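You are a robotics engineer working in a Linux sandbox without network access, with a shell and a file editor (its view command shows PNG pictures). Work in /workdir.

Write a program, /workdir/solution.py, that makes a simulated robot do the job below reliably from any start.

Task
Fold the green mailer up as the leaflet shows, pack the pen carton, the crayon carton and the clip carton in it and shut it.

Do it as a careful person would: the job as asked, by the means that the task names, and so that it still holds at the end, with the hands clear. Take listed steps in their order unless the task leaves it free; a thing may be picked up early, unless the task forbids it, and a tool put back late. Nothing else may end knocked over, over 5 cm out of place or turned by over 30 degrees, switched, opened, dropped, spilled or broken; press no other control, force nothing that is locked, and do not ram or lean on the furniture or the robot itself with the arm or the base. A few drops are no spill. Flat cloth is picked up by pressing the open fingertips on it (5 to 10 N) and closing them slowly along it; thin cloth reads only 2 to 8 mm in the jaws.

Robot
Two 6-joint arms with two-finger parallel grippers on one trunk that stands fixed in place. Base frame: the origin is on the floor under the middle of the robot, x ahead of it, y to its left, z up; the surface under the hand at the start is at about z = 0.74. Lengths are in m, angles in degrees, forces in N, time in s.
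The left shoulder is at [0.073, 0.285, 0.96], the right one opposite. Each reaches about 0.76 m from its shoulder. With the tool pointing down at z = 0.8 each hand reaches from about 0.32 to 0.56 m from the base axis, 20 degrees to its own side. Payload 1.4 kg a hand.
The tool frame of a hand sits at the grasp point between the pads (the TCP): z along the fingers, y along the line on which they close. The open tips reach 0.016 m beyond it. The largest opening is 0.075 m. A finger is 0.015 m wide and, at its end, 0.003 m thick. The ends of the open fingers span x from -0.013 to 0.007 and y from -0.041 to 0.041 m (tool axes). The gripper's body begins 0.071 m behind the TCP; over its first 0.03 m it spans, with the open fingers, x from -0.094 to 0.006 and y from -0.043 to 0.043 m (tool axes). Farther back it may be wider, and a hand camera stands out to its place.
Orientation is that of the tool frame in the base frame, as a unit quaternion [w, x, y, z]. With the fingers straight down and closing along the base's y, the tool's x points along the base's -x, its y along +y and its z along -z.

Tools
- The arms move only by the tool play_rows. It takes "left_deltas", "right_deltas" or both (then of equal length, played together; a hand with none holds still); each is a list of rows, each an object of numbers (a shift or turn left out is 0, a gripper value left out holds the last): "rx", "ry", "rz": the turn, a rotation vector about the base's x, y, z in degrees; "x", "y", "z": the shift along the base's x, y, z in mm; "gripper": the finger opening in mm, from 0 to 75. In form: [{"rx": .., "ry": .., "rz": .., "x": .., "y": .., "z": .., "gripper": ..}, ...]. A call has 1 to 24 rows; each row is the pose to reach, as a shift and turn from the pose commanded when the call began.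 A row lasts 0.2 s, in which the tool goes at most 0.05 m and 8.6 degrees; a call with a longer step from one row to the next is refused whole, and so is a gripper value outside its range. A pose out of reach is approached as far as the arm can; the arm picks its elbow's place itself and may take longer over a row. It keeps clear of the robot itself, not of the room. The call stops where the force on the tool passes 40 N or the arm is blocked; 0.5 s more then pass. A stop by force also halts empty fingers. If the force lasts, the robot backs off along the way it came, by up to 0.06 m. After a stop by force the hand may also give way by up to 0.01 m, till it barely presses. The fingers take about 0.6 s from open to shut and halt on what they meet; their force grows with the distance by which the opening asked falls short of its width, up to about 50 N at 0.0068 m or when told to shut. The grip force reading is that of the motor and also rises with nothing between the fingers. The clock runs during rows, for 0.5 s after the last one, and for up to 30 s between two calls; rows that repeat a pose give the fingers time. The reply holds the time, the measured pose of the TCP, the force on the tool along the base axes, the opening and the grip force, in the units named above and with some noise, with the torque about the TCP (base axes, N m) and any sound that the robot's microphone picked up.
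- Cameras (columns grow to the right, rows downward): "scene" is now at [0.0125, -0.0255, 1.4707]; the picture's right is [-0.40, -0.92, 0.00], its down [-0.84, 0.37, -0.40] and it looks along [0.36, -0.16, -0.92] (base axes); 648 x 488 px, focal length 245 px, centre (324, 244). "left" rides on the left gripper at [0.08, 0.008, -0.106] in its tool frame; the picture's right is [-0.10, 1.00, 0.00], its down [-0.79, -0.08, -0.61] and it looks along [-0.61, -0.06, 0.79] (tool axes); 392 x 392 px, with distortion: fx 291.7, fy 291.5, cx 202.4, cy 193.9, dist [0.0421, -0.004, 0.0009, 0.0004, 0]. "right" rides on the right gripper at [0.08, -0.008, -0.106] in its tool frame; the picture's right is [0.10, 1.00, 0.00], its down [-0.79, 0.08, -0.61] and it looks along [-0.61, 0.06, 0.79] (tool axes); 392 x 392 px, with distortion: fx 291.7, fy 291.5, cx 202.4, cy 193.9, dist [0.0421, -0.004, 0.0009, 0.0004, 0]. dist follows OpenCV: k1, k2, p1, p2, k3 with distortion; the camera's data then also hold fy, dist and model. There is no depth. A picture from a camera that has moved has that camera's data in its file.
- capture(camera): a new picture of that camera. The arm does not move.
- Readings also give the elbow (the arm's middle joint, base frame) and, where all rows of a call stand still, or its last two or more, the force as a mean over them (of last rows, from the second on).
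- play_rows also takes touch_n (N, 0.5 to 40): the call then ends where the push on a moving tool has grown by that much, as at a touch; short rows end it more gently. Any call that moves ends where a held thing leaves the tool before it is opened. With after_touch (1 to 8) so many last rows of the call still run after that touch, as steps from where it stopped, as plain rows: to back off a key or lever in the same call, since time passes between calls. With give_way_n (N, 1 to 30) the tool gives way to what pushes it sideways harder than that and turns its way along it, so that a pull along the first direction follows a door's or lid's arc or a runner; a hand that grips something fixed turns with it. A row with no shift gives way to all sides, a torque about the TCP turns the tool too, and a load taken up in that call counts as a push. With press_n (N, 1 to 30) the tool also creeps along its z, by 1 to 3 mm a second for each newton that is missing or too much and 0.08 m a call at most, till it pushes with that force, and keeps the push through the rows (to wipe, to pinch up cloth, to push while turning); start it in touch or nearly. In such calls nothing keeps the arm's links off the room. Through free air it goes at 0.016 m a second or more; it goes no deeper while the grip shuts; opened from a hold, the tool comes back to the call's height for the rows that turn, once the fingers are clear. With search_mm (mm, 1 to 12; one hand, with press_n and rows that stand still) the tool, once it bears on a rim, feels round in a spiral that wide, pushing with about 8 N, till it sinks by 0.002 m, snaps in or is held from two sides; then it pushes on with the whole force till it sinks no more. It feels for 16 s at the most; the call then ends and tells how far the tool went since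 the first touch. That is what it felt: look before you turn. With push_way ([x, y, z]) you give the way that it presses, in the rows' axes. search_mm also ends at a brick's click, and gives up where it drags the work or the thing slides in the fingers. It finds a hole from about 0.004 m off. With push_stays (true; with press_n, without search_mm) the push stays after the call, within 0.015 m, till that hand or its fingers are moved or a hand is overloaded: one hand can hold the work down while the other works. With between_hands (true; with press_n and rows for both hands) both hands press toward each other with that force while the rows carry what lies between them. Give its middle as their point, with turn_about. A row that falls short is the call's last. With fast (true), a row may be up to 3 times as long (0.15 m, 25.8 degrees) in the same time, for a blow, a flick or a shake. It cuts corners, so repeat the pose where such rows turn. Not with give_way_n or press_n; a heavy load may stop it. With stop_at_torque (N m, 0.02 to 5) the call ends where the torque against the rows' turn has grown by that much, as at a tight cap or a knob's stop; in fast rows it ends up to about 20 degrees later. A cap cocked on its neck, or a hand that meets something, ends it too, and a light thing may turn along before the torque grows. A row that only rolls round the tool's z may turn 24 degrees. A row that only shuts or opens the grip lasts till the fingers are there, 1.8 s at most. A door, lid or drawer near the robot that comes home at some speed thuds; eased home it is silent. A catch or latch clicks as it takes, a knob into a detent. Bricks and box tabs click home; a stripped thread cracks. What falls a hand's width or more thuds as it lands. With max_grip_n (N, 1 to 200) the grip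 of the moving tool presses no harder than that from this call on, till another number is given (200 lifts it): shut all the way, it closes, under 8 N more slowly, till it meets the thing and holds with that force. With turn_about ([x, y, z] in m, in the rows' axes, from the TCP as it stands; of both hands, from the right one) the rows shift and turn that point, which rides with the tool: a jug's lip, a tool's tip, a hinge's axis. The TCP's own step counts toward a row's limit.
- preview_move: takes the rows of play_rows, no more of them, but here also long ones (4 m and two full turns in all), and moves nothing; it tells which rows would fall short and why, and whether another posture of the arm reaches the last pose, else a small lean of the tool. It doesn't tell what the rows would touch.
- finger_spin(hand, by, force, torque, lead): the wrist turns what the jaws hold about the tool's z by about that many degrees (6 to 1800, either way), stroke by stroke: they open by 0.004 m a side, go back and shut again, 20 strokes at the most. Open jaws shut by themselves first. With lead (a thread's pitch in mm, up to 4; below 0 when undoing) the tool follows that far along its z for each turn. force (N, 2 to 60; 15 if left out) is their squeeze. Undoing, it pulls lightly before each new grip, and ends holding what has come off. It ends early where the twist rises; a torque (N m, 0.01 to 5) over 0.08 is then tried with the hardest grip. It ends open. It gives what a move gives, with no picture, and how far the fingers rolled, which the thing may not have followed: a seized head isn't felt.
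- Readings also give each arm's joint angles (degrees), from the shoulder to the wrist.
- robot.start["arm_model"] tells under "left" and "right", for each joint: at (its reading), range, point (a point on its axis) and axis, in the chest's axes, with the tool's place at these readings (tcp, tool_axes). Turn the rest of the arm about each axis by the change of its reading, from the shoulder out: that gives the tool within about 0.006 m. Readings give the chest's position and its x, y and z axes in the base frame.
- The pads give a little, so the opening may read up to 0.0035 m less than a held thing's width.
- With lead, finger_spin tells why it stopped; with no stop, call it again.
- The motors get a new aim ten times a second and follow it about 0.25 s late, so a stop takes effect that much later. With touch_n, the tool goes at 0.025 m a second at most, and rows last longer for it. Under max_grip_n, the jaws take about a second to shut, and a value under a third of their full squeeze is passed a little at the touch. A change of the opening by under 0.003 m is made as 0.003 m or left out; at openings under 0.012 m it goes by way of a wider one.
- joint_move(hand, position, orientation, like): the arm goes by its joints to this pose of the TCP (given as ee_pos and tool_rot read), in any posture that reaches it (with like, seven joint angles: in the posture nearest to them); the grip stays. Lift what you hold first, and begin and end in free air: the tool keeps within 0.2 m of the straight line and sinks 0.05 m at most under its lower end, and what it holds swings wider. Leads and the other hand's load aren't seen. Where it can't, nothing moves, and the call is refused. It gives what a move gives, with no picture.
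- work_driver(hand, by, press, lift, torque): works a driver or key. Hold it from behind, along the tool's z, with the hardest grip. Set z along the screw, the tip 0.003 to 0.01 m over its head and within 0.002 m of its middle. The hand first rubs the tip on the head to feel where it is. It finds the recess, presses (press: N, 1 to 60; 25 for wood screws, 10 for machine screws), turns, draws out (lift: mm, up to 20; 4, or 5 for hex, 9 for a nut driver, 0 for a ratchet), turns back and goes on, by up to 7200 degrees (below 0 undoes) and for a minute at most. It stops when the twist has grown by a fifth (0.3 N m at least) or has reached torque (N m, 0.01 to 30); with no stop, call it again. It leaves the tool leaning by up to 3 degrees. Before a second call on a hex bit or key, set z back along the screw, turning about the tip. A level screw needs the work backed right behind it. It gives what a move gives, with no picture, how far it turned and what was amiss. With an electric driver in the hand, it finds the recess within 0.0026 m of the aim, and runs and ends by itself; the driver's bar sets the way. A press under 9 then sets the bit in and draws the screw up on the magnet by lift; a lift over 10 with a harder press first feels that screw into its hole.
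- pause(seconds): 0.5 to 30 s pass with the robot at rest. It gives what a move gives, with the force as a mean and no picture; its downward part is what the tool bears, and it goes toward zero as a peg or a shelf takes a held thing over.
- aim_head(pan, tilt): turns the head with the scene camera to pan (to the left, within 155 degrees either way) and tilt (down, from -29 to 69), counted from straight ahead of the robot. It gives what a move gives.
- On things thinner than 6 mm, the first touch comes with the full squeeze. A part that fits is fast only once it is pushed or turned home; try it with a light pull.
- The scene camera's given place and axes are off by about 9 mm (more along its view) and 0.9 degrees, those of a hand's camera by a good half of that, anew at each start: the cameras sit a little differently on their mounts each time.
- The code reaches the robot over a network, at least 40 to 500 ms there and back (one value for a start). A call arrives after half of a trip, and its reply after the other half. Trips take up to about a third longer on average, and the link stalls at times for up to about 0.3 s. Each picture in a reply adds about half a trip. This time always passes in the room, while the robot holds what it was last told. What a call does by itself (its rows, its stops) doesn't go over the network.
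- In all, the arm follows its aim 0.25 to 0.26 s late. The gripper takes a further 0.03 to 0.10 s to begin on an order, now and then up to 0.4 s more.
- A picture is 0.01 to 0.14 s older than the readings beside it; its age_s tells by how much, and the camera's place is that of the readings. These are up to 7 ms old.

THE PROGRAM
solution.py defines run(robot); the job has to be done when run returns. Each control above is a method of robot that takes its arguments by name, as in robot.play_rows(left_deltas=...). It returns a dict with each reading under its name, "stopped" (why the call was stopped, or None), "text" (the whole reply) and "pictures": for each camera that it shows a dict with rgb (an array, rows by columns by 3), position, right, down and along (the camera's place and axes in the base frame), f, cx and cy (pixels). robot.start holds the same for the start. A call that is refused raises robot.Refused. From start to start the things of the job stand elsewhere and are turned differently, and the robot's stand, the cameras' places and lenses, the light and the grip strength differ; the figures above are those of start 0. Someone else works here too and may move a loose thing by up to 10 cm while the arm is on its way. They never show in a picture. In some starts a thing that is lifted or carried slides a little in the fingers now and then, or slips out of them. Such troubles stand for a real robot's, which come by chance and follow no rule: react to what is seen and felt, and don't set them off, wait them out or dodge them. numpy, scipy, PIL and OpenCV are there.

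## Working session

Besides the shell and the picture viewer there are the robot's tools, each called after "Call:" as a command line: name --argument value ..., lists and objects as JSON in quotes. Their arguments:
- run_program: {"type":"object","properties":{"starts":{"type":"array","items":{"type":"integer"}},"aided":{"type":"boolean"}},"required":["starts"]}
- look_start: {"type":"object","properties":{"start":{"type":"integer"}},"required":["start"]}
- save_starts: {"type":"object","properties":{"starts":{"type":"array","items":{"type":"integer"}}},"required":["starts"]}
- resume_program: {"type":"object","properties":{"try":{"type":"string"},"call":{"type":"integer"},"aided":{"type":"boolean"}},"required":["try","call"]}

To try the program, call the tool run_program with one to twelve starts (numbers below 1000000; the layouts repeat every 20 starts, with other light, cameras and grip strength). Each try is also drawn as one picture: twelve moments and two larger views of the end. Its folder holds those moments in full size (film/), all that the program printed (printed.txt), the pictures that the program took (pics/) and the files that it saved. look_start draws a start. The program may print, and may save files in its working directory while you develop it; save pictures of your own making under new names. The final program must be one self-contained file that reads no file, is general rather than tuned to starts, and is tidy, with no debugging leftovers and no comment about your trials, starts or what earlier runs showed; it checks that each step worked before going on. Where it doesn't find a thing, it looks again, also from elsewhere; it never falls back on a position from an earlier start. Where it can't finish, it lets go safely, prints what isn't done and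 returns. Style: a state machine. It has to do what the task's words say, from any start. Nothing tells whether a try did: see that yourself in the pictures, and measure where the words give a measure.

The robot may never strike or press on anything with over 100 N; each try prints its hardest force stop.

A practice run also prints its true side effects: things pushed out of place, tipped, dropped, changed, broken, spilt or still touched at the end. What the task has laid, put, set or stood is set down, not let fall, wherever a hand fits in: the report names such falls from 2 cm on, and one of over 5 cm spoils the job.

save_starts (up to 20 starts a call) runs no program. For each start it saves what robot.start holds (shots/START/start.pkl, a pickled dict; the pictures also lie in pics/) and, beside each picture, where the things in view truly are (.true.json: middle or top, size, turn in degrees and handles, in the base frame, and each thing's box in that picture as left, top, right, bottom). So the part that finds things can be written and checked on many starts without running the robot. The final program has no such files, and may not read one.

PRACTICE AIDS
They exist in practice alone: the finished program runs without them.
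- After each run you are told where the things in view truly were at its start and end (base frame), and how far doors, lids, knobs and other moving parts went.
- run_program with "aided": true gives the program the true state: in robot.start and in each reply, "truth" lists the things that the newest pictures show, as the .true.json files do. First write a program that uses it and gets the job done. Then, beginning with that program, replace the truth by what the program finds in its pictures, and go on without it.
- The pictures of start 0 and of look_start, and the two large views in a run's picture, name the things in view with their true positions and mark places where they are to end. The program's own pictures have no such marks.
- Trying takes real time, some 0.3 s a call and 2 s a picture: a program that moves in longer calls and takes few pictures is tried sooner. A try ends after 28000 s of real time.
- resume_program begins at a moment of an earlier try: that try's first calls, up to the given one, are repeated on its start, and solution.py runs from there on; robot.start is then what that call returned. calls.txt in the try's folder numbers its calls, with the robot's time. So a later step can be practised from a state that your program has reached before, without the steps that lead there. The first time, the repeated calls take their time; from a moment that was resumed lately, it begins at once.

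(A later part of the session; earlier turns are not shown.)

```bash
cd /workdir; ls; wc -l src/*.py dev/*.py
```

```text
dev
pics
runs
shots
solution.py
src
start0
v
   121 src/a_geo.py
   140 src/b_model.py
   270 src/c_sight.py
   203 src/d_hands.py
   164 src/e_steps.py
    93 src/f_walls.py
    91 src/g_sides.py
     9 dev/base.py
    50 dev/calib0.py
    58 dev/chk.py
    32 dev/e1.py
    28 dev/e2.py
    41 dev/e3.py
    24 dev/e4.py
    28 dev/e5.py
    33 dev/e6.py
    12 dev/e7.py
    18 dev/e8.py
    45 dev/fitko.py
    14 dev/g1.py
    20 dev/geo.py
    68 dev/harness.py
    15 dev/k0.py
    15 dev/k1.py
    11 dev/k10.py
    15 dev/k2.py
    11 dev/k3.py
     8 dev/k4.py
    12 dev/k5.py
     6 dev/k6.py
    15 dev/k7.py
    11 dev/k8.py
     7 dev/k9.py
    38 dev/kin.py
    35 dev/lib0.py
   113 dev/lib1.py
   139 dev/lib2.py
     7 dev/mk.py
     7 dev/mk2.py
    32 dev/model.py
    16 dev/rect.py
    16 dev/sheet.py
    22 dev/show.py
    27 dev/stages.py
    27 dev/t.py
     9 dev/top.py
    13 dev/top2.py
    15 dev/viz.py
     8 dev/x1.py
    10 dev/x2.py
    24 dev/x3.py
    19 dev/x4.py
    10 dev/x5.py
    14 dev/y1.py
    27 dev/y2.py
    28 dev/y3.py
     6 dev/y4.py
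    38 dev/y5.py
     7 dev/z1.py
     4 dev/z2.py
     5 dev/z3.py
     4 dev/z4.py
     7 dev/z5.py
    19 dev/z6.py
    13 dev/z7.py
     6 dev/z8.py
  2453 total
```

```bash
cd /workdir; cat src/g_sides.py; cat dev/z8.py; cat dev/harness.py; cat dev/mk2.py
```

```text
    # -- ears and side walls

    def on_ear(self, hand, wall, angle, extra=None, radius=36, clear=5):
        """The shut fingers, from the side, against the outer face of an ear."""
        ear, ahead = f'{hand} {wall} ear', 1 if wall == 'back' else -1
        stand = self.sight.angles[f'{wall} wall'] + (0 if extra is None else 6 * np.cos(np.radians(angle)))
        p, R = ride(ear, {f'{wall} wall': stand, ear: angle},
                    mirrored(hand, ahead * 81, 100 + radius, -clear), np.eye(3))
        force = 0 if extra is None else extra + 1 + angle / 60
        p[2] = max(p[2], 24)
        return Goal(p, lean(hand, -78, 2 - 5 * ahead, 40), 0, 0, force * R[:, 2])

    def fold_ear(self, hand, wall):
        def push(angle, extra):
            return self.on_ear(hand, wall, angle, extra)
        start = self.sight.angles[f'{hand} {wall} ear']
        outside = self.on_ear(hand, wall, start, radius=75, clear=26)
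        outside.tip[2] += 25
        self.hands.swing(**{hand: outside})
        self.hands.move(**{hand: [self.on_ear(hand, wall, start, clear=24)]}, speed=80)
        self.note('behind', hand, 0, ('scene',))
        self.hands.move(**{hand: [push(a, 0) for a in np.linspace(start, 90, 5)[1:]]}, speed=80)
        self.note('in', hand, 0, ('scene',))
        self.sweep(hand, push, 90, 138, step=24)
        away = self.on_ear(hand, wall, 75, clear=45)
        away.tip[2] = 70
        self.hands.move(**{hand: [push(110, -2), self.on_ear(hand, wall, 80), away]}, speed=80)

    def nudge_wall(self, hand, wall):
        """Folding an ear drags its wall outward; push the wall back up."""
        ahead = 1 if wall == 'back' else -1

        def push(angle, out, force=0.0):
            p, n = on_wall(56.5, angle, 42, SIDE[hand] * out)
            mirror = vec(ahead, 1, 1)
            return Goal((p - 7 * n) * mirror, lean(hand, -78, 2 - 5 * ahead, 40), 0, 0, force * n * mirror)
        start = self.sight.angles[f'{wall} wall'] - 20
        outside = push(start, 150)
        outside.tip[2] += 25
        self.hands.swing(**{hand: outside})
        self.hands.move(**{hand: [push(start, 80), push(70, 80, 1), push(86, 80, 3)]}, speed=80)
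        self.note('nudged', hand, 0, ('scene',))
        self.hands.move(**{hand: [push(60, 80), push(45, 80), outside]}, speed=80)

    @staticmethod
    def on_side(hand, outer, top, out):
        """A point on the outer face of an inner wall, and the direction into that face."""
        angles = {f'{hand} outer wall': outer, f'{hand} wall top': top * 0.4, f'{hand} inner wall': top * 0.6}
        p, R = ride(f'{hand} inner wall', angles, mirrored(hand, -8, out, 0), np.eye(3))
        return p, R[:, 2]

    def free_side(self, hand):
        inward, axes = mirrored(hand, 0, -1, 0), lean(hand, 0, 8, 10)
        self.hands.swing(**{hand: Goal(mirrored(hand, 0, 262, 80), axes, 60, SIDE[hand])})
        self.look(('scene', hand))
        tip, finger = self.peel(hand, mirrored(hand, 0, 252, 0)[:2], inward[:2], 72, axes, 60, top=60, push=5.5)
        self.hands.move(**{hand: [Goal(p, axes, 60, finger) for p in (tip, mirrored(hand, 0, 265, tip[2]))]}, speed=80)

    def roll_side(self, hand):
        """Raise the outer wall and lay the inner wall over the ears, ending astride of both."""
        finger = -SIDE[hand]

        def push(outer, top, tilt, grip, force):
            p, n = self.on_side(hand, outer, top, 229)
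            return Goal(p - 3 * n * (outer < 80), lean(hand, 0, 15, tilt), grip, finger, force * n)
        under = [Goal(mirrored(hand, -8, w, z), lean(hand, 0, 15, 45), 0) for w, z in ((280, 60), (262, 15), (232, 14))]
        self.hands.swing(**{hand: under[0]})
        self.hands.move(**{hand: under[1:]})
        steps = ((3, 48, 45, 0, 1), (12, 66, 45, 25, 1.5), (32, 72, 45, 60, 1.5), (52, 74, 45, 75, 1.5),
                 (72, 78, 42, 72, 2), (90, 92, 30, 62, 2))
        self.hands.move(**{hand: [push(*step) for step in steps] + [self.astride(hand, 45, 14, 52)]}, speed=80)
        self.note('astride', hand, -finger, ('scene',))

    @staticmethod
    def astride(hand, z, tilt, grip, down=0):
        return Goal(mirrored(hand, -8, 106, z), lean(hand, 0, 15, tilt), grip, SIDE[hand], -down * UP)

    def draw_walls(self, hand):
        """Stand both end walls upright by the top edges of this side's two ears."""
        axes = lean(hand, -80, 0, 50)

        def on(out, z, grip, down):
            return Goal(mirrored(hand, 0, out, z), axes, grip, 0, -down * UP)
        self.hands.swing(**{hand: on(92, 120, 75, 0)})
        self.hands.move(**{hand: on(92, 82, 75, 0)})
        self.hands.move(**{hand: [on(92, 72, 75, 0), on(92, 70, 75, 9)]}, speed=25)
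        self.note('on ears', hand, 0, ('scene', hand))
        for step in ((88, 67, 55, 10), (82, 63, 35, 10), (78, 58, 18, 10)):
            self.hands.move(**{hand: [on(*step)] * 2}, speed=25)
            self.note(str(step), hand, 0, ('scene',))
def job(j):
    H=j.hands
    for w in ('front','back'): j.nudge_wall('right',w);j.lift('right',height=150)
    H.swing(right=Goal(mirrored('right', -8, 280, 120), lean('right', 0, 15, 45), 0))
    j.unhold('left');j.look(('scene',),{'front wall':70,'back wall':70});j.ckpt('nudged')
    j.draw_walls('left');j.ckpt('drawn')
import pickle
np.set_printoptions(precision=1,suppress=True,linewidth=170)
class Count:
    def __init__(s,r): s.r=r;s.n=0;s.start=r.start;s.Refused=r.Refused;s.truth={};s.log=[]
    def __getattr__(s,k):
        def f(**kw):
            s.n+=1;r=getattr(s.r,k)(**kw)
            if k=='capture':
                for t in r.get('truth',[]): s.truth[t['name'].replace('green mailer ','')]=t
            elif k!='preview_move':
                s.truth={}
                odd={a:b for a,b in r.items() if a not in s.start and 'allow' not in a and 'mean' not in a and 'pressing' not in a and a not in('truth','stops so far','stopped','text','pictures')}
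                if odd: print('  !!',s.n,str(odd)[:230])
            return r
        return f
AB=lambda n:''.join(w[0] for w in n.split()) if n!='lid' else 'lid'
class Dev(Job):
    states={};shots=[];verbose=True
    def ckpt(s,name):
        d={k:v for k,v in vars(s).items() if k not in('robot','sight','hands')}
        s.states[name]=pickle.dumps(dict(n=s.robot.n,sight=vars(s.sight),arms={h:vars(a) for h,a in s.hands.arms.items()},reply=dict(s.hands.reply,pictures=None,truth=None),job=d))
        pickle.dump(s.states,open('states.pkl','wb'))
    def picture(s,c):
        r=s.robot.capture(camera=c);p=r['pictures'][c];j=s.hands.joints()
        s.shots.append(dict(n=s.robot.n,name=c,pic=p,joints=j,truth=r.get('truth'),x=s.sight.x.copy(),cov=s.sight.cov.copy(),mount=s.sight.mount,grip={h:s.hands.opening(h) for h in HANDS}))
        return s.sight.view(c,p,j)
    def tr(s): return {n:t['now'] for n,t in s.robot.truth.items() if 'now' in t}
    def tline(s):
        b=s.robot.truth.get('green mailer')
        return ' '.join(f'{AB(n)}={a:.0f}' for n,a in sorted(s.tr().items()) if abs(a)>1.5)+(f" @{b['centre'][0]*1000:.0f},{b['centre'][1]*1000:.0f},{b['yaw']+90:.0f}"+(f" tilt{b['tilt']}" if b['tilt'] else '') if b else '')
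    def note(s,tag,hand,finger=0,cams=None):
        if not s.verbose: return
        for c in cams or (hand,): s.picture(c)
        print(tag,s.tline(),'|',hand[0],s.hands.tip(hand,finger),'F',s.felt(hand),f'g{s.hands.opening(hand):.0f}')
    def felt(s,hand):
        H=s.hands;q=read_joints(H.reply,hand);qc=inverse(hand,*H.arms[hand].cmd,q)[0];p,R,P,A=forward(hand,q)
        w=1/(JOINT_DRAG*JOINT_STIFFNESS);J=np.cross(A,p+R@TIP-P)
        return H.frame()[1].T@np.linalg.lstsq(J*w[:,None],(qc-q)*JOINT_STIFFNESS*w,rcond=None)[0]
    def tlook(s,tag,cams=('scene',),kw=None):
        "pose from the pictures, angles from the truth"
        V=[s.picture(c) for c in cams];s.sight.expect({n:a for n,a in s.sight.angles.items()},3);s.sight.expect(kw or {},8);s.sight.expect(s.tr(),0.5);s.sight.loosen(s.sight.pose.copy());f=s.sight.fit(V,(20,14,10,7,5,4,3,3))
        print(tag,s.tline(),'| est',s.sight.pose*[1,1,57.3],round(f,2),' '.join(f'{AB(n)}~{a:.0f}' for n,a in s.sight.angles.items() if n not in s.tr() and abs(a)>2))
    def look(s,cameras=('scene',),expect=None,spread=8):
        if AIDED: return s.tlook('  look',cameras,expect)
        return Job.look(s,cameras,expect,spread)
AIDED=True
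def run(robot):
    r=Count(robot)
    if STATE:
        d=pickle.loads(STATE);r.n=d['n'];r.start=d['reply']
        j=Dev.__new__(Dev);j.robot=r;j.sight=Sight.__new__(Sight);vars(j.sight).update(d['sight']);j.hands=Hands(r,j.sight);vars(j).update(d['job'])
        for h in HANDS: vars(j.hands.arms[h]).update(d['arms'][h])
    else: j=Dev(r)
    try: job(j)
    except Trouble as e: print('TROUBLE',e)
    finally: pickle.dump(j.shots,open('shots.pkl','wb'))

def frame(z,x):
    z=unit(vec(*z));x=vec(*x);x=unit(x-z*(x@z));return np.c_[x,np.cross(z,x),z]
def preview(j,**paths):
    "paths: hand -> list of (tip, axes); short rows are returned"
    H=j.hands;d={}
    for h,P in paths.items():
        d[h+'_deltas']=[];c=H.arms[h].cmd
        for tip,R in P:
            p,R=forward(h,H.posture(h,Goal(tip,R,0)))[:2]
            d[h+'_deltas'].append(dict(zip(('x','y','z','rx','ry','rz'),np.r_[p-c[0],np.degrees(rotvec(R@c[1].T))].tolist())))
    return j.robot.preview_move(**d)
import sys,glob,pickle
a=sys.argv[1:]
src=''.join(open(f).read() for f in sorted(glob.glob('src/*.py'))+['dev/harness.py',f'dev/{a[0]}.py'])
st=None
if len(a)>1:
    run=glob.glob(f'runs/{a[1]}*')[0];st=pickle.load(open(run+'/states.pkl','rb'))[a[2]];print('resume',run.split('/')[1],pickle.loads(st)['n'])
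open('solution.py','w').write(src+f'\nSTATE={st!r}\n')
```

Call:
resume_program --try "046_start8" --call 230 --aided true

```text
start 8: the program ran to its end; ended at 384 s after 31 calls; force stops 0; side effects: pen mailer left back ear is still touched; picture: runs/047_start8/film.png
truly, at the start (base frame, m): green mailer middle [0.373, -0.047, 0.741], turned -86.0 degrees; pen carton middle [0.566, 0.187, 0.748], turned -64.0 degrees; green mailer inside top [0.377, -0.047, 0.743], turned -86.0 degrees; crayon carton middle [0.404, 0.281, 0.748], turned -97.0 degrees; clip carton middle [0.422, -0.38, 0.749], turned -116.0 degrees; green mailer right front ear middle [0.291, -0.179, 0.741], turned to -0.0 degrees (shut 90.0, open 0.0); green mailer front wall middle [0.28, -0.054, 0.741], turned to 0.0 degrees (shut 90.0, open 0.0); green mailer right outer wall middle [0.383, -0.187, 0.741], turned to -0.0 degrees (shut 90.0, open 0.0); green mailer right wall top middle [0.386, -0.226, 0.741], turned to 0.0 degrees (shut 90.0, open 0.0); green mailer right inner wall middle [0.389, -0.265, 0.741], turned to 0.0 degrees (shut 90.0, open 0.0); green mailer right back ear middle [0.473, -0.165, 0.741], turned to 0.0 degrees (shut 90.0, open 0.0); green mailer back wall middle [0.466, -0.04, 0.741], turned to -0.0 degrees (shut 90.0, open 0.0); green mailer left front ear middle [0.272, 0.071, 0.741], turned to -0.0 degrees (shut 90.0, open 0.0); green mailer left outer wall middle [0.363, 0.093, 0.741], turned to -0.0 degrees (shut 90.0, open 0.0); green mailer right lid wing middle [0.565, -0.152, 0.741], turned to 0.0 degrees (shut 90.0, open 0.0); green mailer left back ear middle [0.455, 0.085, 0.741], turned to 0.0 degrees (shut 90.0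, open 0.0)
truly, at the end (base frame, m): green mailer middle [0.394, -0.047, 0.741], turned -86.0 degrees; pen carton middle [0.566, 0.187, 0.748], turned -64.0 degrees; green mailer inside top [0.398, -0.047, 0.743], turned -86.0 degrees; crayon carton middle [0.404, 0.281, 0.748], turned -97.0 degrees; clip carton middle [0.422, -0.38, 0.749], turned -116.0 degrees; green mailer left back ear middle [0.416, 0.053, 0.776], turned to 92.7 degrees (shut 90.0, open 0.0); green mailer left front ear middle [0.341, 0.057, 0.782], turned to 71.2 degrees (shut 90.0, open 0.0); green mailer left lid wing middle [0.449, 0.076, 0.868], turned to 0.2 degrees (shut 90.0, open 0.0); green mailer left outer wall middle [0.383, 0.092, 0.742], turned to 0.0 degrees (shut 90.0, open 0.0); green mailer back wall middle [0.448, -0.043, 0.778], turned to 92.4 degrees (shut 90.0, open 0.0); green mailer left wall top middle [0.38, 0.132, 0.742], turned to -0.0 degrees (shut 90.0, open 0.0); green mailer lid middle [0.458, -0.043, 0.868], turned to -14.1 degrees (shut 90.0, open 0.0); green mailer front wall middle [0.326, -0.052, 0.776], turned to 71.6 degrees (shut 90.0, open 0.0); green mailer right inner wall middle [0.41, -0.264, 0.754], turned to 14.7 degrees (shut 90.0, open 0.0); green mailer left inner wall middle [0.377, 0.171, 0.742], turned to -0.0 degrees (shut 90.0, open 0.0); green mailer right wall top middle [0.407, -0.227, 0.742], turned to 4.3 degrees (shut 90.0, open 0.0)
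truly, parts that move: green mailer right front ear turns from 90 (shut) to 0 (open) degrees: -0 at the start, -0.6 to 145.5 on the way, 74.7 at the end; green mailer front wall turns from 90 (shut) to 0 (open) degrees: 0 at the start, 0 to 92.4 on the way, 71.6 at the end; green mailer right outer wall turns from 90 (shut) to 0 (open) degrees: -0 at the start, -0 to -0 on the way, 0 at the end; green mailer right wall top turns from 90 (shut) to 0 (open) degrees: 0 at the start, 0 to 19.4 on the way, 4.3 at the end; green mailer right inner wall turns from 90 (shut) to 0 (open) degrees: 0 at the start, 0 to 39.3 on the way, 14.7 at the end; green mailer right back ear turns from 90 (shut) to 0 (open) degrees: 0 at the start, -1 to 138.2 on the way, 70.7 at the end; green mailer back wall turns from 90 (shut) to 0 (open) degrees: -0 at the start, -0 to 92.5 on the way, 92.4 at the end; green mailer left front ear turns from 90 (shut) to 0 (open) degrees: -0 at the start, -0.6 to 139.2 on the way, 71.2 at the end
nudged bw=60 fw=92 lbe=70 lfe=71 lid=-14 rbe=71 rfe=75 riw=15 rwt=4 @392,-48,5 | r [-59.2 -82.6  39.6] F [ 0.6 -0.5  1.6] g0
nudged bw=92 fw=72 lbe=70 lfe=71 rbe=71 rfe=75 rlw=12 rwt=4 @392,-48,5 | r [ 62.9 -82.7  33.2] F [-3.7  0.7  1.2] g0
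  look bw=75 fw=72 lbe=70 lfe=71 lid=-14 riw=15 rwt=4 @391,-45,5 | est [383.1 -32.3   6.6] 0.78 rfe~75 rbe~73 rlw~21
on ears bw=74 fw=79 lbe=70 lfe=71 lid=-14 riw=15 rwt=4 @391,-45,5 | l [ 6.6 93.  75.3] F [-0.3 -2.2 -6.8] g75
(88, 67, 55, 10) bw=76 fw=80 lbe=75 lfe=72 lid=-14 riw=15 rwt=4 @390,-45,5 | l [ 6.2 90.3 70.7] F [-0.1 -4.5 -7.6] g55
(82, 63, 35, 10) bw=85 fw=72 lbe=94 lfe=71 lid=-14 riw=15 rwt=4 @390,-45,5 | l [ 2.6 80.4 68.8] F [ 1.  -2.6 -6.9] g34
(78, 58, 18, 10) bw=92 fw=72 lbe=93 lfe=71 lid=-14 riw=15 rwt=4 @394,-47,4 | l [ 3.  77.3 64.6] F [ 1.1 -3.5 -7.3] g18
```

```bash
cd /workdir; cat src/a_geo.py src/b_model.py src/d_hands.py
```

```text
"""Fold the green mailer, pack the three cartons in it and shut it.

Lengths are in mm and angles in degrees, except joint angles (rad). Work is
planned in the mailer's frame: u from the front wall toward the lid, v to the
left, z up from the table.
"""
import cv2
import numpy as np
from scipy.ndimage import map_coordinates
from scipy.spatial.transform import Rotation

TABLE_Z = 740.0
HANDS = ('left', 'right')
SIDE = {'left': 1, 'right': -1}
OTHER = {'left': 'right', 'right': 'left'}
UP = np.array([0.0, 0.0, 1.0])


class Trouble(Exception):
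    """A step cannot go on as planned."""


# ------------------------------------------------------------------ geometry

def vec(*values):
    return np.array(values, float)


def unit(v):
    return v / (np.linalg.norm(v, axis=-1, keepdims=True) + 1e-12)


def spin(rotvec):
    """Rotation matrix of a rotation vector in rad."""
    return cv2.Rodrigues(np.array(rotvec, float))[0]


def turn(*rotvec):
    """Rotation matrix of a rotation vector in degrees."""
    return spin(np.radians(rotvec))


def rotvec(R):
    return Rotation.from_matrix(R).as_rotvec()


def aim(yaw=0.0, ahead=0.0, left=0.0):
    """Tool axes with the fingers down, yawed, then tipped toward +u and +v."""
    return turn(left, -ahead, 0) @ turn(0, 0, yaw) @ np.diag([-1.0, 1.0, -1.0])


def twist_about(axes, points):
    """Twists (shift, turn) of unit turns about these axes through these points."""
    return np.hstack([np.cross(points, axes), axes])


def twist_along(axes):
    return np.hstack([axes, np.zeros_like(axes)])


# ------------------------------------------------------------ arm kinematics

JOINT_AT = vec([0, 0, 0], [20, 0, 0], [20, 0, 264], [-40, 0, 509], [-40, 0, 583], [-40, 0, 618.3])
TCP_AT = vec(4, 0, 749.4)
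JOINT_ZERO = np.radians([0, 0, 0, 0, 90, 0])
JOINT_MIN = np.radians([-148, -88, 2, -88, 2, -118])
JOINT_MAX = np.radians([173, 118, 175, 88, 178, 118])
JOINT_STIFFNESS = vec(80, 80, 80, 10, 10, 10) * 1000        # N mm / rad
JOINT_DRAG = np.radians([0.2, 0.62, 0.4, 0.27, 0.36, 0.25])  # lag due to friction
TIP = vec(0, 0, 16)


def forward(hand, q):
    """TCP, tool axes, and a point and the direction of each joint's axis."""
    s = -SIDE[hand]
    local = vec([0, 0, s], [0, 1, 0], [0, 1, 0], [0, 1, 0], [s, 0, 0], [0, 0, s])
    R, t = np.eye(3), vec(60, -300 * s, 960)
    points, axes = [], []
    for at, axis, angle in zip(JOINT_AT, local, q - JOINT_ZERO):
        points.append(R @ at + t)
        axes.append(R @ axis)
        R = R @ spin(axis * angle)
        t = points[-1] - R @ at
    return R @ TCP_AT + t, R, np.array(points), np.array(axes)


def inverse(hand, p, R, q):
    """Joint angles near q that bring the TCP to (p, R), and the miss in mm."""
    for _ in range(40):
        p_now, R_now, points, axes = forward(hand, q)
        miss = np.r_[p - p_now, 200 * rotvec(R @ R_now.T)]
        if np.linalg.norm(miss) < 0.02:
            break
        J = np.vstack([np.cross(axes, p_now - points).T, 200 * axes.T])
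        step = np.linalg.solve(J.T @ J + 100 * np.eye(6), J.T @ miss)
        q = np.clip(q + step * min(1, 0.4 / np.abs(step).max()), JOINT_MIN, JOINT_MAX)
    return q, np.linalg.norm(miss)


def levers(hand, q, point):
    """How this point of the tool moves with each joint."""
    p, R, points, axes = forward(hand, q)
    return np.cross(axes, p + R @ point - points)


def compliance(hand, q, point):
    """How far this point of the tool gives per newton."""
    J = levers(hand, q, point)
    return J.T @ (J / JOINT_STIFFNESS[:, None])


def read_pose(reply, hand):
    w, x, y, z = reply[hand + '_tool_rot']
    return 1000 * vec(*reply[hand + '_ee_pos']), Rotation.from_quat([x, y, z, w]).as_matrix()


def read_joints(reply, hand):
    q = np.radians(np.delete(reply[hand + '_joint angles'], 2))
    return inverse(hand, *read_pose(reply, hand), q)[0]


# ---------------------------------------------------------------- the mailer

BOARD = 3.0


def cut_pattern():
    """Panel name -> (parent, point on its hinge, hinge axis, outline when flat)."""
    notch = [(-129.3 + 10 * np.sin(a), 10 * np.cos(a)) for a in np.linspace(0, np.pi, 5)]
    corner = [(285, 87), (295, 84.3), (302.3, 77), (305, 67)]
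    panels = {
        'base': (None, None, None, [(-56.5, -103.4), (56.5, -103.4), (56.5, 103.4), (-56.5, 103.4)]),
        'front wall': ('base', (-56.5, 0), (0, 1),
                       [(-56.5, -100), (-56.5, 100), (-129.3, 100)] + notch + [(-129.3, -100)]),
        'back wall': ('base', (56.5, 0), (0, -1), [(56.5, -100), (129.5, -100), (129.5, 100), (56.5, 100)]),
        'lid': ('back wall', (129.5, 0), (0, -1), [(129.5, -92), (239.3, -92), (239.3, 92), (129.5, 92)]),
        'tuck flap': ('lid', (239.3, 0), (0, -1),
                      [(239.3, -87)] + [(u, -v) for u, v in corner] + corner[::-1] + [(239.3, 87)]),
    }
    ear = [(59.5, 100), (126.7, 100), (126.7, 126.5), (111.3, 150.8), (62.5, 150.8), (59.5, 147)]
    flaps = {
        'front ear': ('front wall', 100, [(-u, v) for u, v in ear]),
        'back ear': ('back wall', 100, ear),
        'outer wall': ('base', 103.4, [(-57.3, 103.4), (57.3, 103.4), (57.3, 176.4), (-57.3, 176.4)]),
        'wall top': ('{} outer wall', 176.4, [(-53, 176.4), (53, 176.4), (53, 183.1), (-53, 183.1)]),
        'inner wall': ('{} wall top', 183.1, [(-53, 183.1), (53, 183.1), (49.7, 252), (-49.7, 252)]),
        'lid wing': ('lid', 92, [(132, 92), (233, 92), (210, 154.5), (178.5, 154.5), (158, 138), (143, 120), (135, 104)]),
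    }
    for side, s in SIDE.items():
        for name, (parent, hinge, outline) in flaps.items():
            panels[f'{side} {name}'] = (parent.format(side), (0, s * hinge), (s, 0),
                                        [(u, s * v) for u, v in outline])
    return panels


PANELS = cut_pattern()
NAMES = list(PANELS)
HINGES = NAMES[1:]


def fold_frames(angles):
    """Panel name -> (R, t) from flat coordinates to the mailer's frame."""
    frames = {'base': (np.eye(3), np.zeros(3))}
    for name in HINGES:
        parent, point, axis, _ = PANELS[name]
        R, c = turn(*vec(*axis, 0) * angles.get(name, 0)), vec(*point, BOARD / 2)
        Rp, tp = frames[parent]
        frames[name] = (Rp @ R, Rp @ (c - R @ c) + tp)
    return frames


def ride(panel, angles, point, axes):
    """Where a pose fixed to a flat panel is at these hinge angles."""
    R, t = fold_frames(angles)[panel]
    return R @ vec(*point) + t, R @ axes


def panel_map():
    """Index of the panel at each half millimetre of the flat blank, or -1."""
    image = np.full((1400, 1400), -1, np.int16)
    for i, name in enumerate(NAMES):
        cv2.fillPoly(image, [np.int32((np.array(PANELS[name][3]) * 2 + 700) * 16)], i, shift=4)
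    return image


PANEL_MAP = panel_map()


def panel_at(points):
    cell = np.clip(np.round(points[..., :2] * 2 + 700), 0, 1399).astype(int)
    return PANEL_MAP[cell[..., 1], cell[..., 0]]


def outline_samples():
    """Points along all panel edges: panel index, place, outward direction."""
    rows = []
    for i, name in enumerate(NAMES):
        corners = np.array(PANELS[name][3], float)
        for a, b in zip(corners, np.roll(corners, -1, 0)):
            length = np.linalg.norm(b - a)
            along = (b - a) / length
            out = vec(along[1], -along[0])
            if panel_at((a + b) / 2 + out) == i:
                out = -out
            for s in np.arange(4, length - 3, 4) if length > 11 else []:
                p = a + along * s
                if not (abs(p[1]) > 250 and 16 < abs(p[0]) < 44):      # the tabs
                    rows.append([i, *p, BOARD / 2, *out, 0])
    rows = np.array(rows)
    return rows[:, 0].astype(int), rows[:, 1:4], rows[:, 4:7]


def carriers():
    """For each panel, which hinges move it."""
    table = np.zeros((len(NAMES), len(HINGES)))
    for i, name in enumerate(NAMES):
        while name != 'base':
            table[i, HINGES.index(name)] = 1
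            name = PANELS[name][0]
    return table


EDGE_PANEL, EDGE_POINT, EDGE_OUT = outline_samples()
CARRIERS = carriers()


class Shape:
    """The mailer at one pose (x, y, yaw in rad) and set of hinge angles."""

    def __init__(self, pose, angles):
        self.origin, self.axes = vec(pose[0], pose[1], TABLE_Z), spin(UP * pose[2])
        frames = fold_frames(angles)
        self.R = np.array([self.axes @ frames[n][0] for n in NAMES])
        self.t = np.array([self.axes @ frames[n][1] + self.origin for n in NAMES])

    def edges(self):
        """Edge points, their outward directions and their panels' normals."""
        R = self.R[EDGE_PANEL]
        return (np.einsum('nij,nj->ni', R, EDGE_POINT) + self.t[EDGE_PANEL],
                np.einsum('nij,nj->ni', R, EDGE_OUT), R[:, :, 2])

    def twists(self):
        """Twists of the three pose values and of the hinges (per degree)."""
        axes = np.array([R @ vec(*PANELS[n][2], 0) for n, R in zip(HINGES, self.R[1:])])
        points = np.array([R @ vec(*PANELS[n][1], BOARD / 2) + t
                           for n, R, t in zip(HINGES, self.R[1:], self.t[1:])])
        pose = np.vstack([twist_along(np.eye(3)[:2]), twist_about(UP[None], self.origin[None])])
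        return pose, np.radians(twist_about(axes, points))

    def hit(self, eye, rays):
        """Index of the first panel that each ray meets (or -1), and how far along."""
        first, reach = np.full(len(rays), -1), np.full(len(rays), np.inf)
        for i, (R, t) in enumerate(zip(self.R, self.t)):
            o, d = R.T @ (eye - t), rays @ R
            for face in (0, BOARD):
                k = (face - o[2]) / np.where(np.abs(d[:, 2]) < 1e-9, 1e-9, d[:, 2])
                met = (k > 0) & (k < reach) & (panel_at(o + k[:, None] * d) == i)
                first[met], reach[met] = i, k[met]
        return first, reach


# -------------------------------------------------------------------- moving

class Goal:
    """Where a fingertip is to be (mailer frame), and the force it is to exert.

    finger: 0 for the point between the tips, +1 or -1 for the pad of the finger
    on that side of the tool's y.
    """

    def __init__(self, tip, axes, grip, finger=0, force=(0, 0, 0)):
        self.tip, self.axes, self.grip = vec(*tip), axes, grip
        self.finger, self.force = finger, vec(*force)


class Arm:
    """What one arm was last told: q without, and cmd with the give of its joints."""

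    def __init__(self, hand, reply):
        self.hand, self.grip = hand, 1000 * reply[hand + '_gripper_width']
        self.restart(reply)

    def restart(self, reply):
        self.q = read_joints(reply, self.hand)
        self.cmd = read_pose(reply, self.hand)
        self.force, self.drag, self.pressing = np.zeros(3), np.zeros(6), None

    def order(self, q, push):
        """Joint command that reaches q against friction and the joint torques push."""
        self.drag = np.clip(self.drag + (q - self.q) / np.radians(0.25), -1, 1)
        self.q = q
        return np.clip(q + self.drag * JOINT_DRAG + push / JOINT_STIFFNESS, JOINT_MIN, JOINT_MAX)


class Hands:
    """Both arms, moved in the mailer's frame with the calibration applied."""
    ROW_S = 0.2
    MAX_GIVE = 27.0

    def __init__(self, robot, sight):
        self.robot, self.sight, self.reply = robot, sight, robot.start
        self.arms = {hand: Arm(hand, robot.start) for hand in HANDS}
        self.sounds = []

    def joints(self):
        return {hand: read_joints(self.reply, hand) for hand in HANDS}

    def frame(self):
        return vec(*self.sight.pose[:2], TABLE_Z), spin(UP * self.sight.pose[2])

    def tool(self, hand, planned=False):
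        """The TCP and the tool's axes in the mailer's frame."""
        q = self.arms[hand].q if planned else read_joints(self.reply, hand)
        p, R = forward(hand, q + self.sight.offsets(hand))[:2]
        origin, axes = self.frame()
        return axes.T @ (p - origin), axes.T @ R

    def tip(self, hand, finger=0):
        p, R = self.tool(hand)
        return p + R @ (TIP + vec(0, finger * self.opening(hand) / 2, 0))

    def opening(self, hand):
        return 1000 * self.reply[hand + '_gripper_width']

    def solve(self, hand, tip, R, point, q):
        origin, axes = self.frame()
        offsets = self.sight.offsets(hand)
        q, miss = inverse(hand, origin + axes @ (tip - R @ point), axes @ R, q + offsets)
        if miss > 3:
            raise Trouble(f'the {hand} hand cannot reach {np.round(tip)}: {np.degrees(q).round()}')
        return q - offsets

    def posture(self, hand, goal):
        point = TIP + vec(0, goal.finger * goal.grip / 2, 0)
        seed = np.radians([20, 35, 85, 60, 90, 0])
        return self.solve(hand, goal.tip, goal.axes, point, seed)

    def torques(self, hand, q, point, force):
        """Joint torques of a force at this point of the tool, limited by the arm's give."""
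        force, sinking = self.frame()[1] @ force, compliance(hand, q, point)[2]
        excess = max(0, -sinking @ force - self.MAX_GIVE)
        return levers(hand, q, point) @ (force + UP * excess / sinking[2])

    @staticmethod
    def fractions(count, last):
        """Shares of a leg at which its rows lie; the last leg ends gently."""
        shares = list(np.arange(1, count + 1) / count)
        return shares[:-1] + [1 - 0.4 / count, 1 - 0.1 / count, 1] if last and count > 1 else shares

    def move(self, speed=120, rate=30, options=None, **paths):
        """Straight legs through the goals; both hands' legs run in step."""
        paths = {h: [g] if isinstance(g, Goal) else g for h, g in paths.items()}
        legs = len(next(iter(paths.values())))
        saved = {h: dict(vars(self.arms[h])) for h in paths}
        rows = {h: [] for h in paths}
        try:
            for k in range(legs):
                starts, count = {}, 1
                for hand, goals in paths.items():
                    goal, arm = goals[k], self.arms[hand]
                    p, R = self.tool(hand, planned=True)
                    tip = p + R @ (TIP + vec(0, goal.finger * arm.grip / 2, 0))
                    swing = rotvec(goal.axes @ R.T)
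                    starts[hand] = tip, R, swing, arm.grip, arm.force
                    count = max(count, np.linalg.norm(goal.tip - tip) / speed / self.ROW_S,
                                np.degrees(np.linalg.norm(swing)) / rate / self.ROW_S,
                                np.linalg.norm(goal.force - arm.force) / 6)
                for t in self.fractions(int(np.ceil(count - 0.05)), k == legs - 1):
                    for hand, goals in paths.items():
                        goal, arm = goals[k], self.arms[hand]
                        tip, R, swing, grip, force = starts[hand]
                        arm.grip, arm.force = grip + t * (goal.grip - grip), force + t * (goal.force - force)
                        point = TIP + vec(0, goal.finger * arm.grip / 2, 0)
                        q = self.solve(hand, tip + t * (goal.tip - tip), spin(swing * t) @ R, point, arm.q)
                        rows[hand].append((arm.order(q, self.torques(hand, q, point, arm.force)), arm.grip))
        except Trouble:
            for hand in paths:
                vars(self.arms[hand]).update(saved[hand])
            raise
        self.play(rows, options)

    def press(self, hand, force):
        """From a light touch, build up this force at the fingertips and keep it."""
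        arm, force = self.arms[hand], self.frame()[1] @ force
        give = compliance(hand, arm.q, TIP) @ force
        way = arm.pressing = unit(give)
        for _ in range(1 + int(np.linalg.norm(give) > 105)):
            self.send(press_n=float(way @ force), push_way=way.tolist(), push_stays=True,
                      **{hand + '_deltas': [{}] * 16})

    def ease(self, hand):
        """Take the press back, the way it was built up, till the fingertips come free."""
        arm, level = self.arms[hand], self.tip(hand)[2]
        for _ in range(14):
            step = np.clip(3 * (self.reply[hand + '_ft_force'][2] - 3), 10, 45)
            self.reply = self.robot.play_rows(**{hand + '_deltas': [dict(zip('xyz', (-step * arm.pressing).tolist()))]})
            if self.tip(hand)[2] > level + 7:
                break
        arm.restart(self.reply)

    def resync(self, hand):
        """In free air, bring the robot's command and our record of it together again."""
        reply = self.reply
        self.reply = self.robot.joint_move(hand=hand, position=reply[hand + '_ee_pos'],
                                           orientation=reply[hand + '_tool_rot'], like=reply[hand + '_joint angles'])
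        self.arms[hand].restart(reply)

    def swing(self, **paths):
        """Through free air to the goals, by the shortest way of the joints."""
        paths = {h: [g] if isinstance(g, Goal) else g for h, g in paths.items()}
        targets = {h: [self.posture(h, goal) for goal in goals] for h, goals in paths.items()}
        legs = len(next(iter(paths.values())))
        rows = {h: [] for h in paths}
        for k in range(legs):
            starts, count = {h: self.arms[h].q for h in paths}, 1
            for hand in paths:
                poses = [forward(hand, q)[:2] for q in np.linspace(starts[hand], targets[hand][k], 7)]
                count = max(count, *(6 * self.step_size(a, b) / 0.85 for a, b in zip(poses, poses[1:])))
            for t in self.fractions(int(np.ceil(count)), k == legs - 1):
                for hand in paths:
                    arm = self.arms[hand]
                    arm.grip, arm.force = paths[hand][k].grip, np.zeros(3)
                    q = starts[hand] + t * (targets[hand][k] - starts[hand])
                    rows[hand].append((arm.order(q, 0), arm.grip))
        self.play(rows)

    @staticmethod
    def step_size(a, b):
        """A step between two poses as a share of the longest row allowed."""
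        return max(np.linalg.norm(b[0] - a[0]) / 47, np.degrees(np.linalg.norm(rotvec(b[1] @ a[1].T))) / 8.2)

    def play(self, rows, options=None):
        """Play rows of (joint command, opening)."""
        poses, last = {h: [] for h in rows}, {h: self.arms[h].cmd for h in rows}
        for row in zip(*rows.values()):
            ends = {h: forward(h, q)[:2] for h, (q, _) in zip(rows, row)}
            parts = max(1, int(np.ceil(max(self.step_size(last[h], ends[h]) for h in rows))))
            for h, (_, grip) in zip(rows, row):
                (p, R), swing = last[h], rotvec(ends[h][1] @ last[h][1].T)
                poses[h] += [(p + t * (ends[h][0] - p), spin(swing * t) @ R, grip)
                             for t in np.arange(1, parts + 1) / parts]
            last = ends
        total = len(next(iter(poses.values())))
        for chunk in np.array_split(np.arange(total), int(np.ceil(total / 24))):
            deltas = {}
            for hand in rows:
                arm, deltas[hand + '_deltas'] = self.arms[hand], []
                for p, R, grip in (poses[hand][i] for i in chunk):
                    values = np.r_[p - arm.cmd[0], np.degrees(rotvec(R @ arm.cmd[1].T)), np.clip(grip, 0, 75)]
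                    deltas[hand + '_deltas'].append(
                        dict(zip(('x', 'y', 'z', 'rx', 'ry', 'rz', 'gripper'), values.tolist())))
                arm.cmd = poses[hand][chunk[-1]][:2]
            self.send(**deltas, **(options or {}))

    def send(self, **call):
        self.reply = self.robot.play_rows(**call)
        self.sounds += [str(v) for k, v in self.reply.items() if 'sound' in k or 'heard' in k]
        short = [value for key, value in self.reply.items() if 'out of reach' in key]
        if self.reply['stopped'] or short:
            for arm in self.arms.values():
                arm.restart(self.reply)
            raise Trouble(f'a move was broken off: {self.reply["stopped"] or short[0]}')
```

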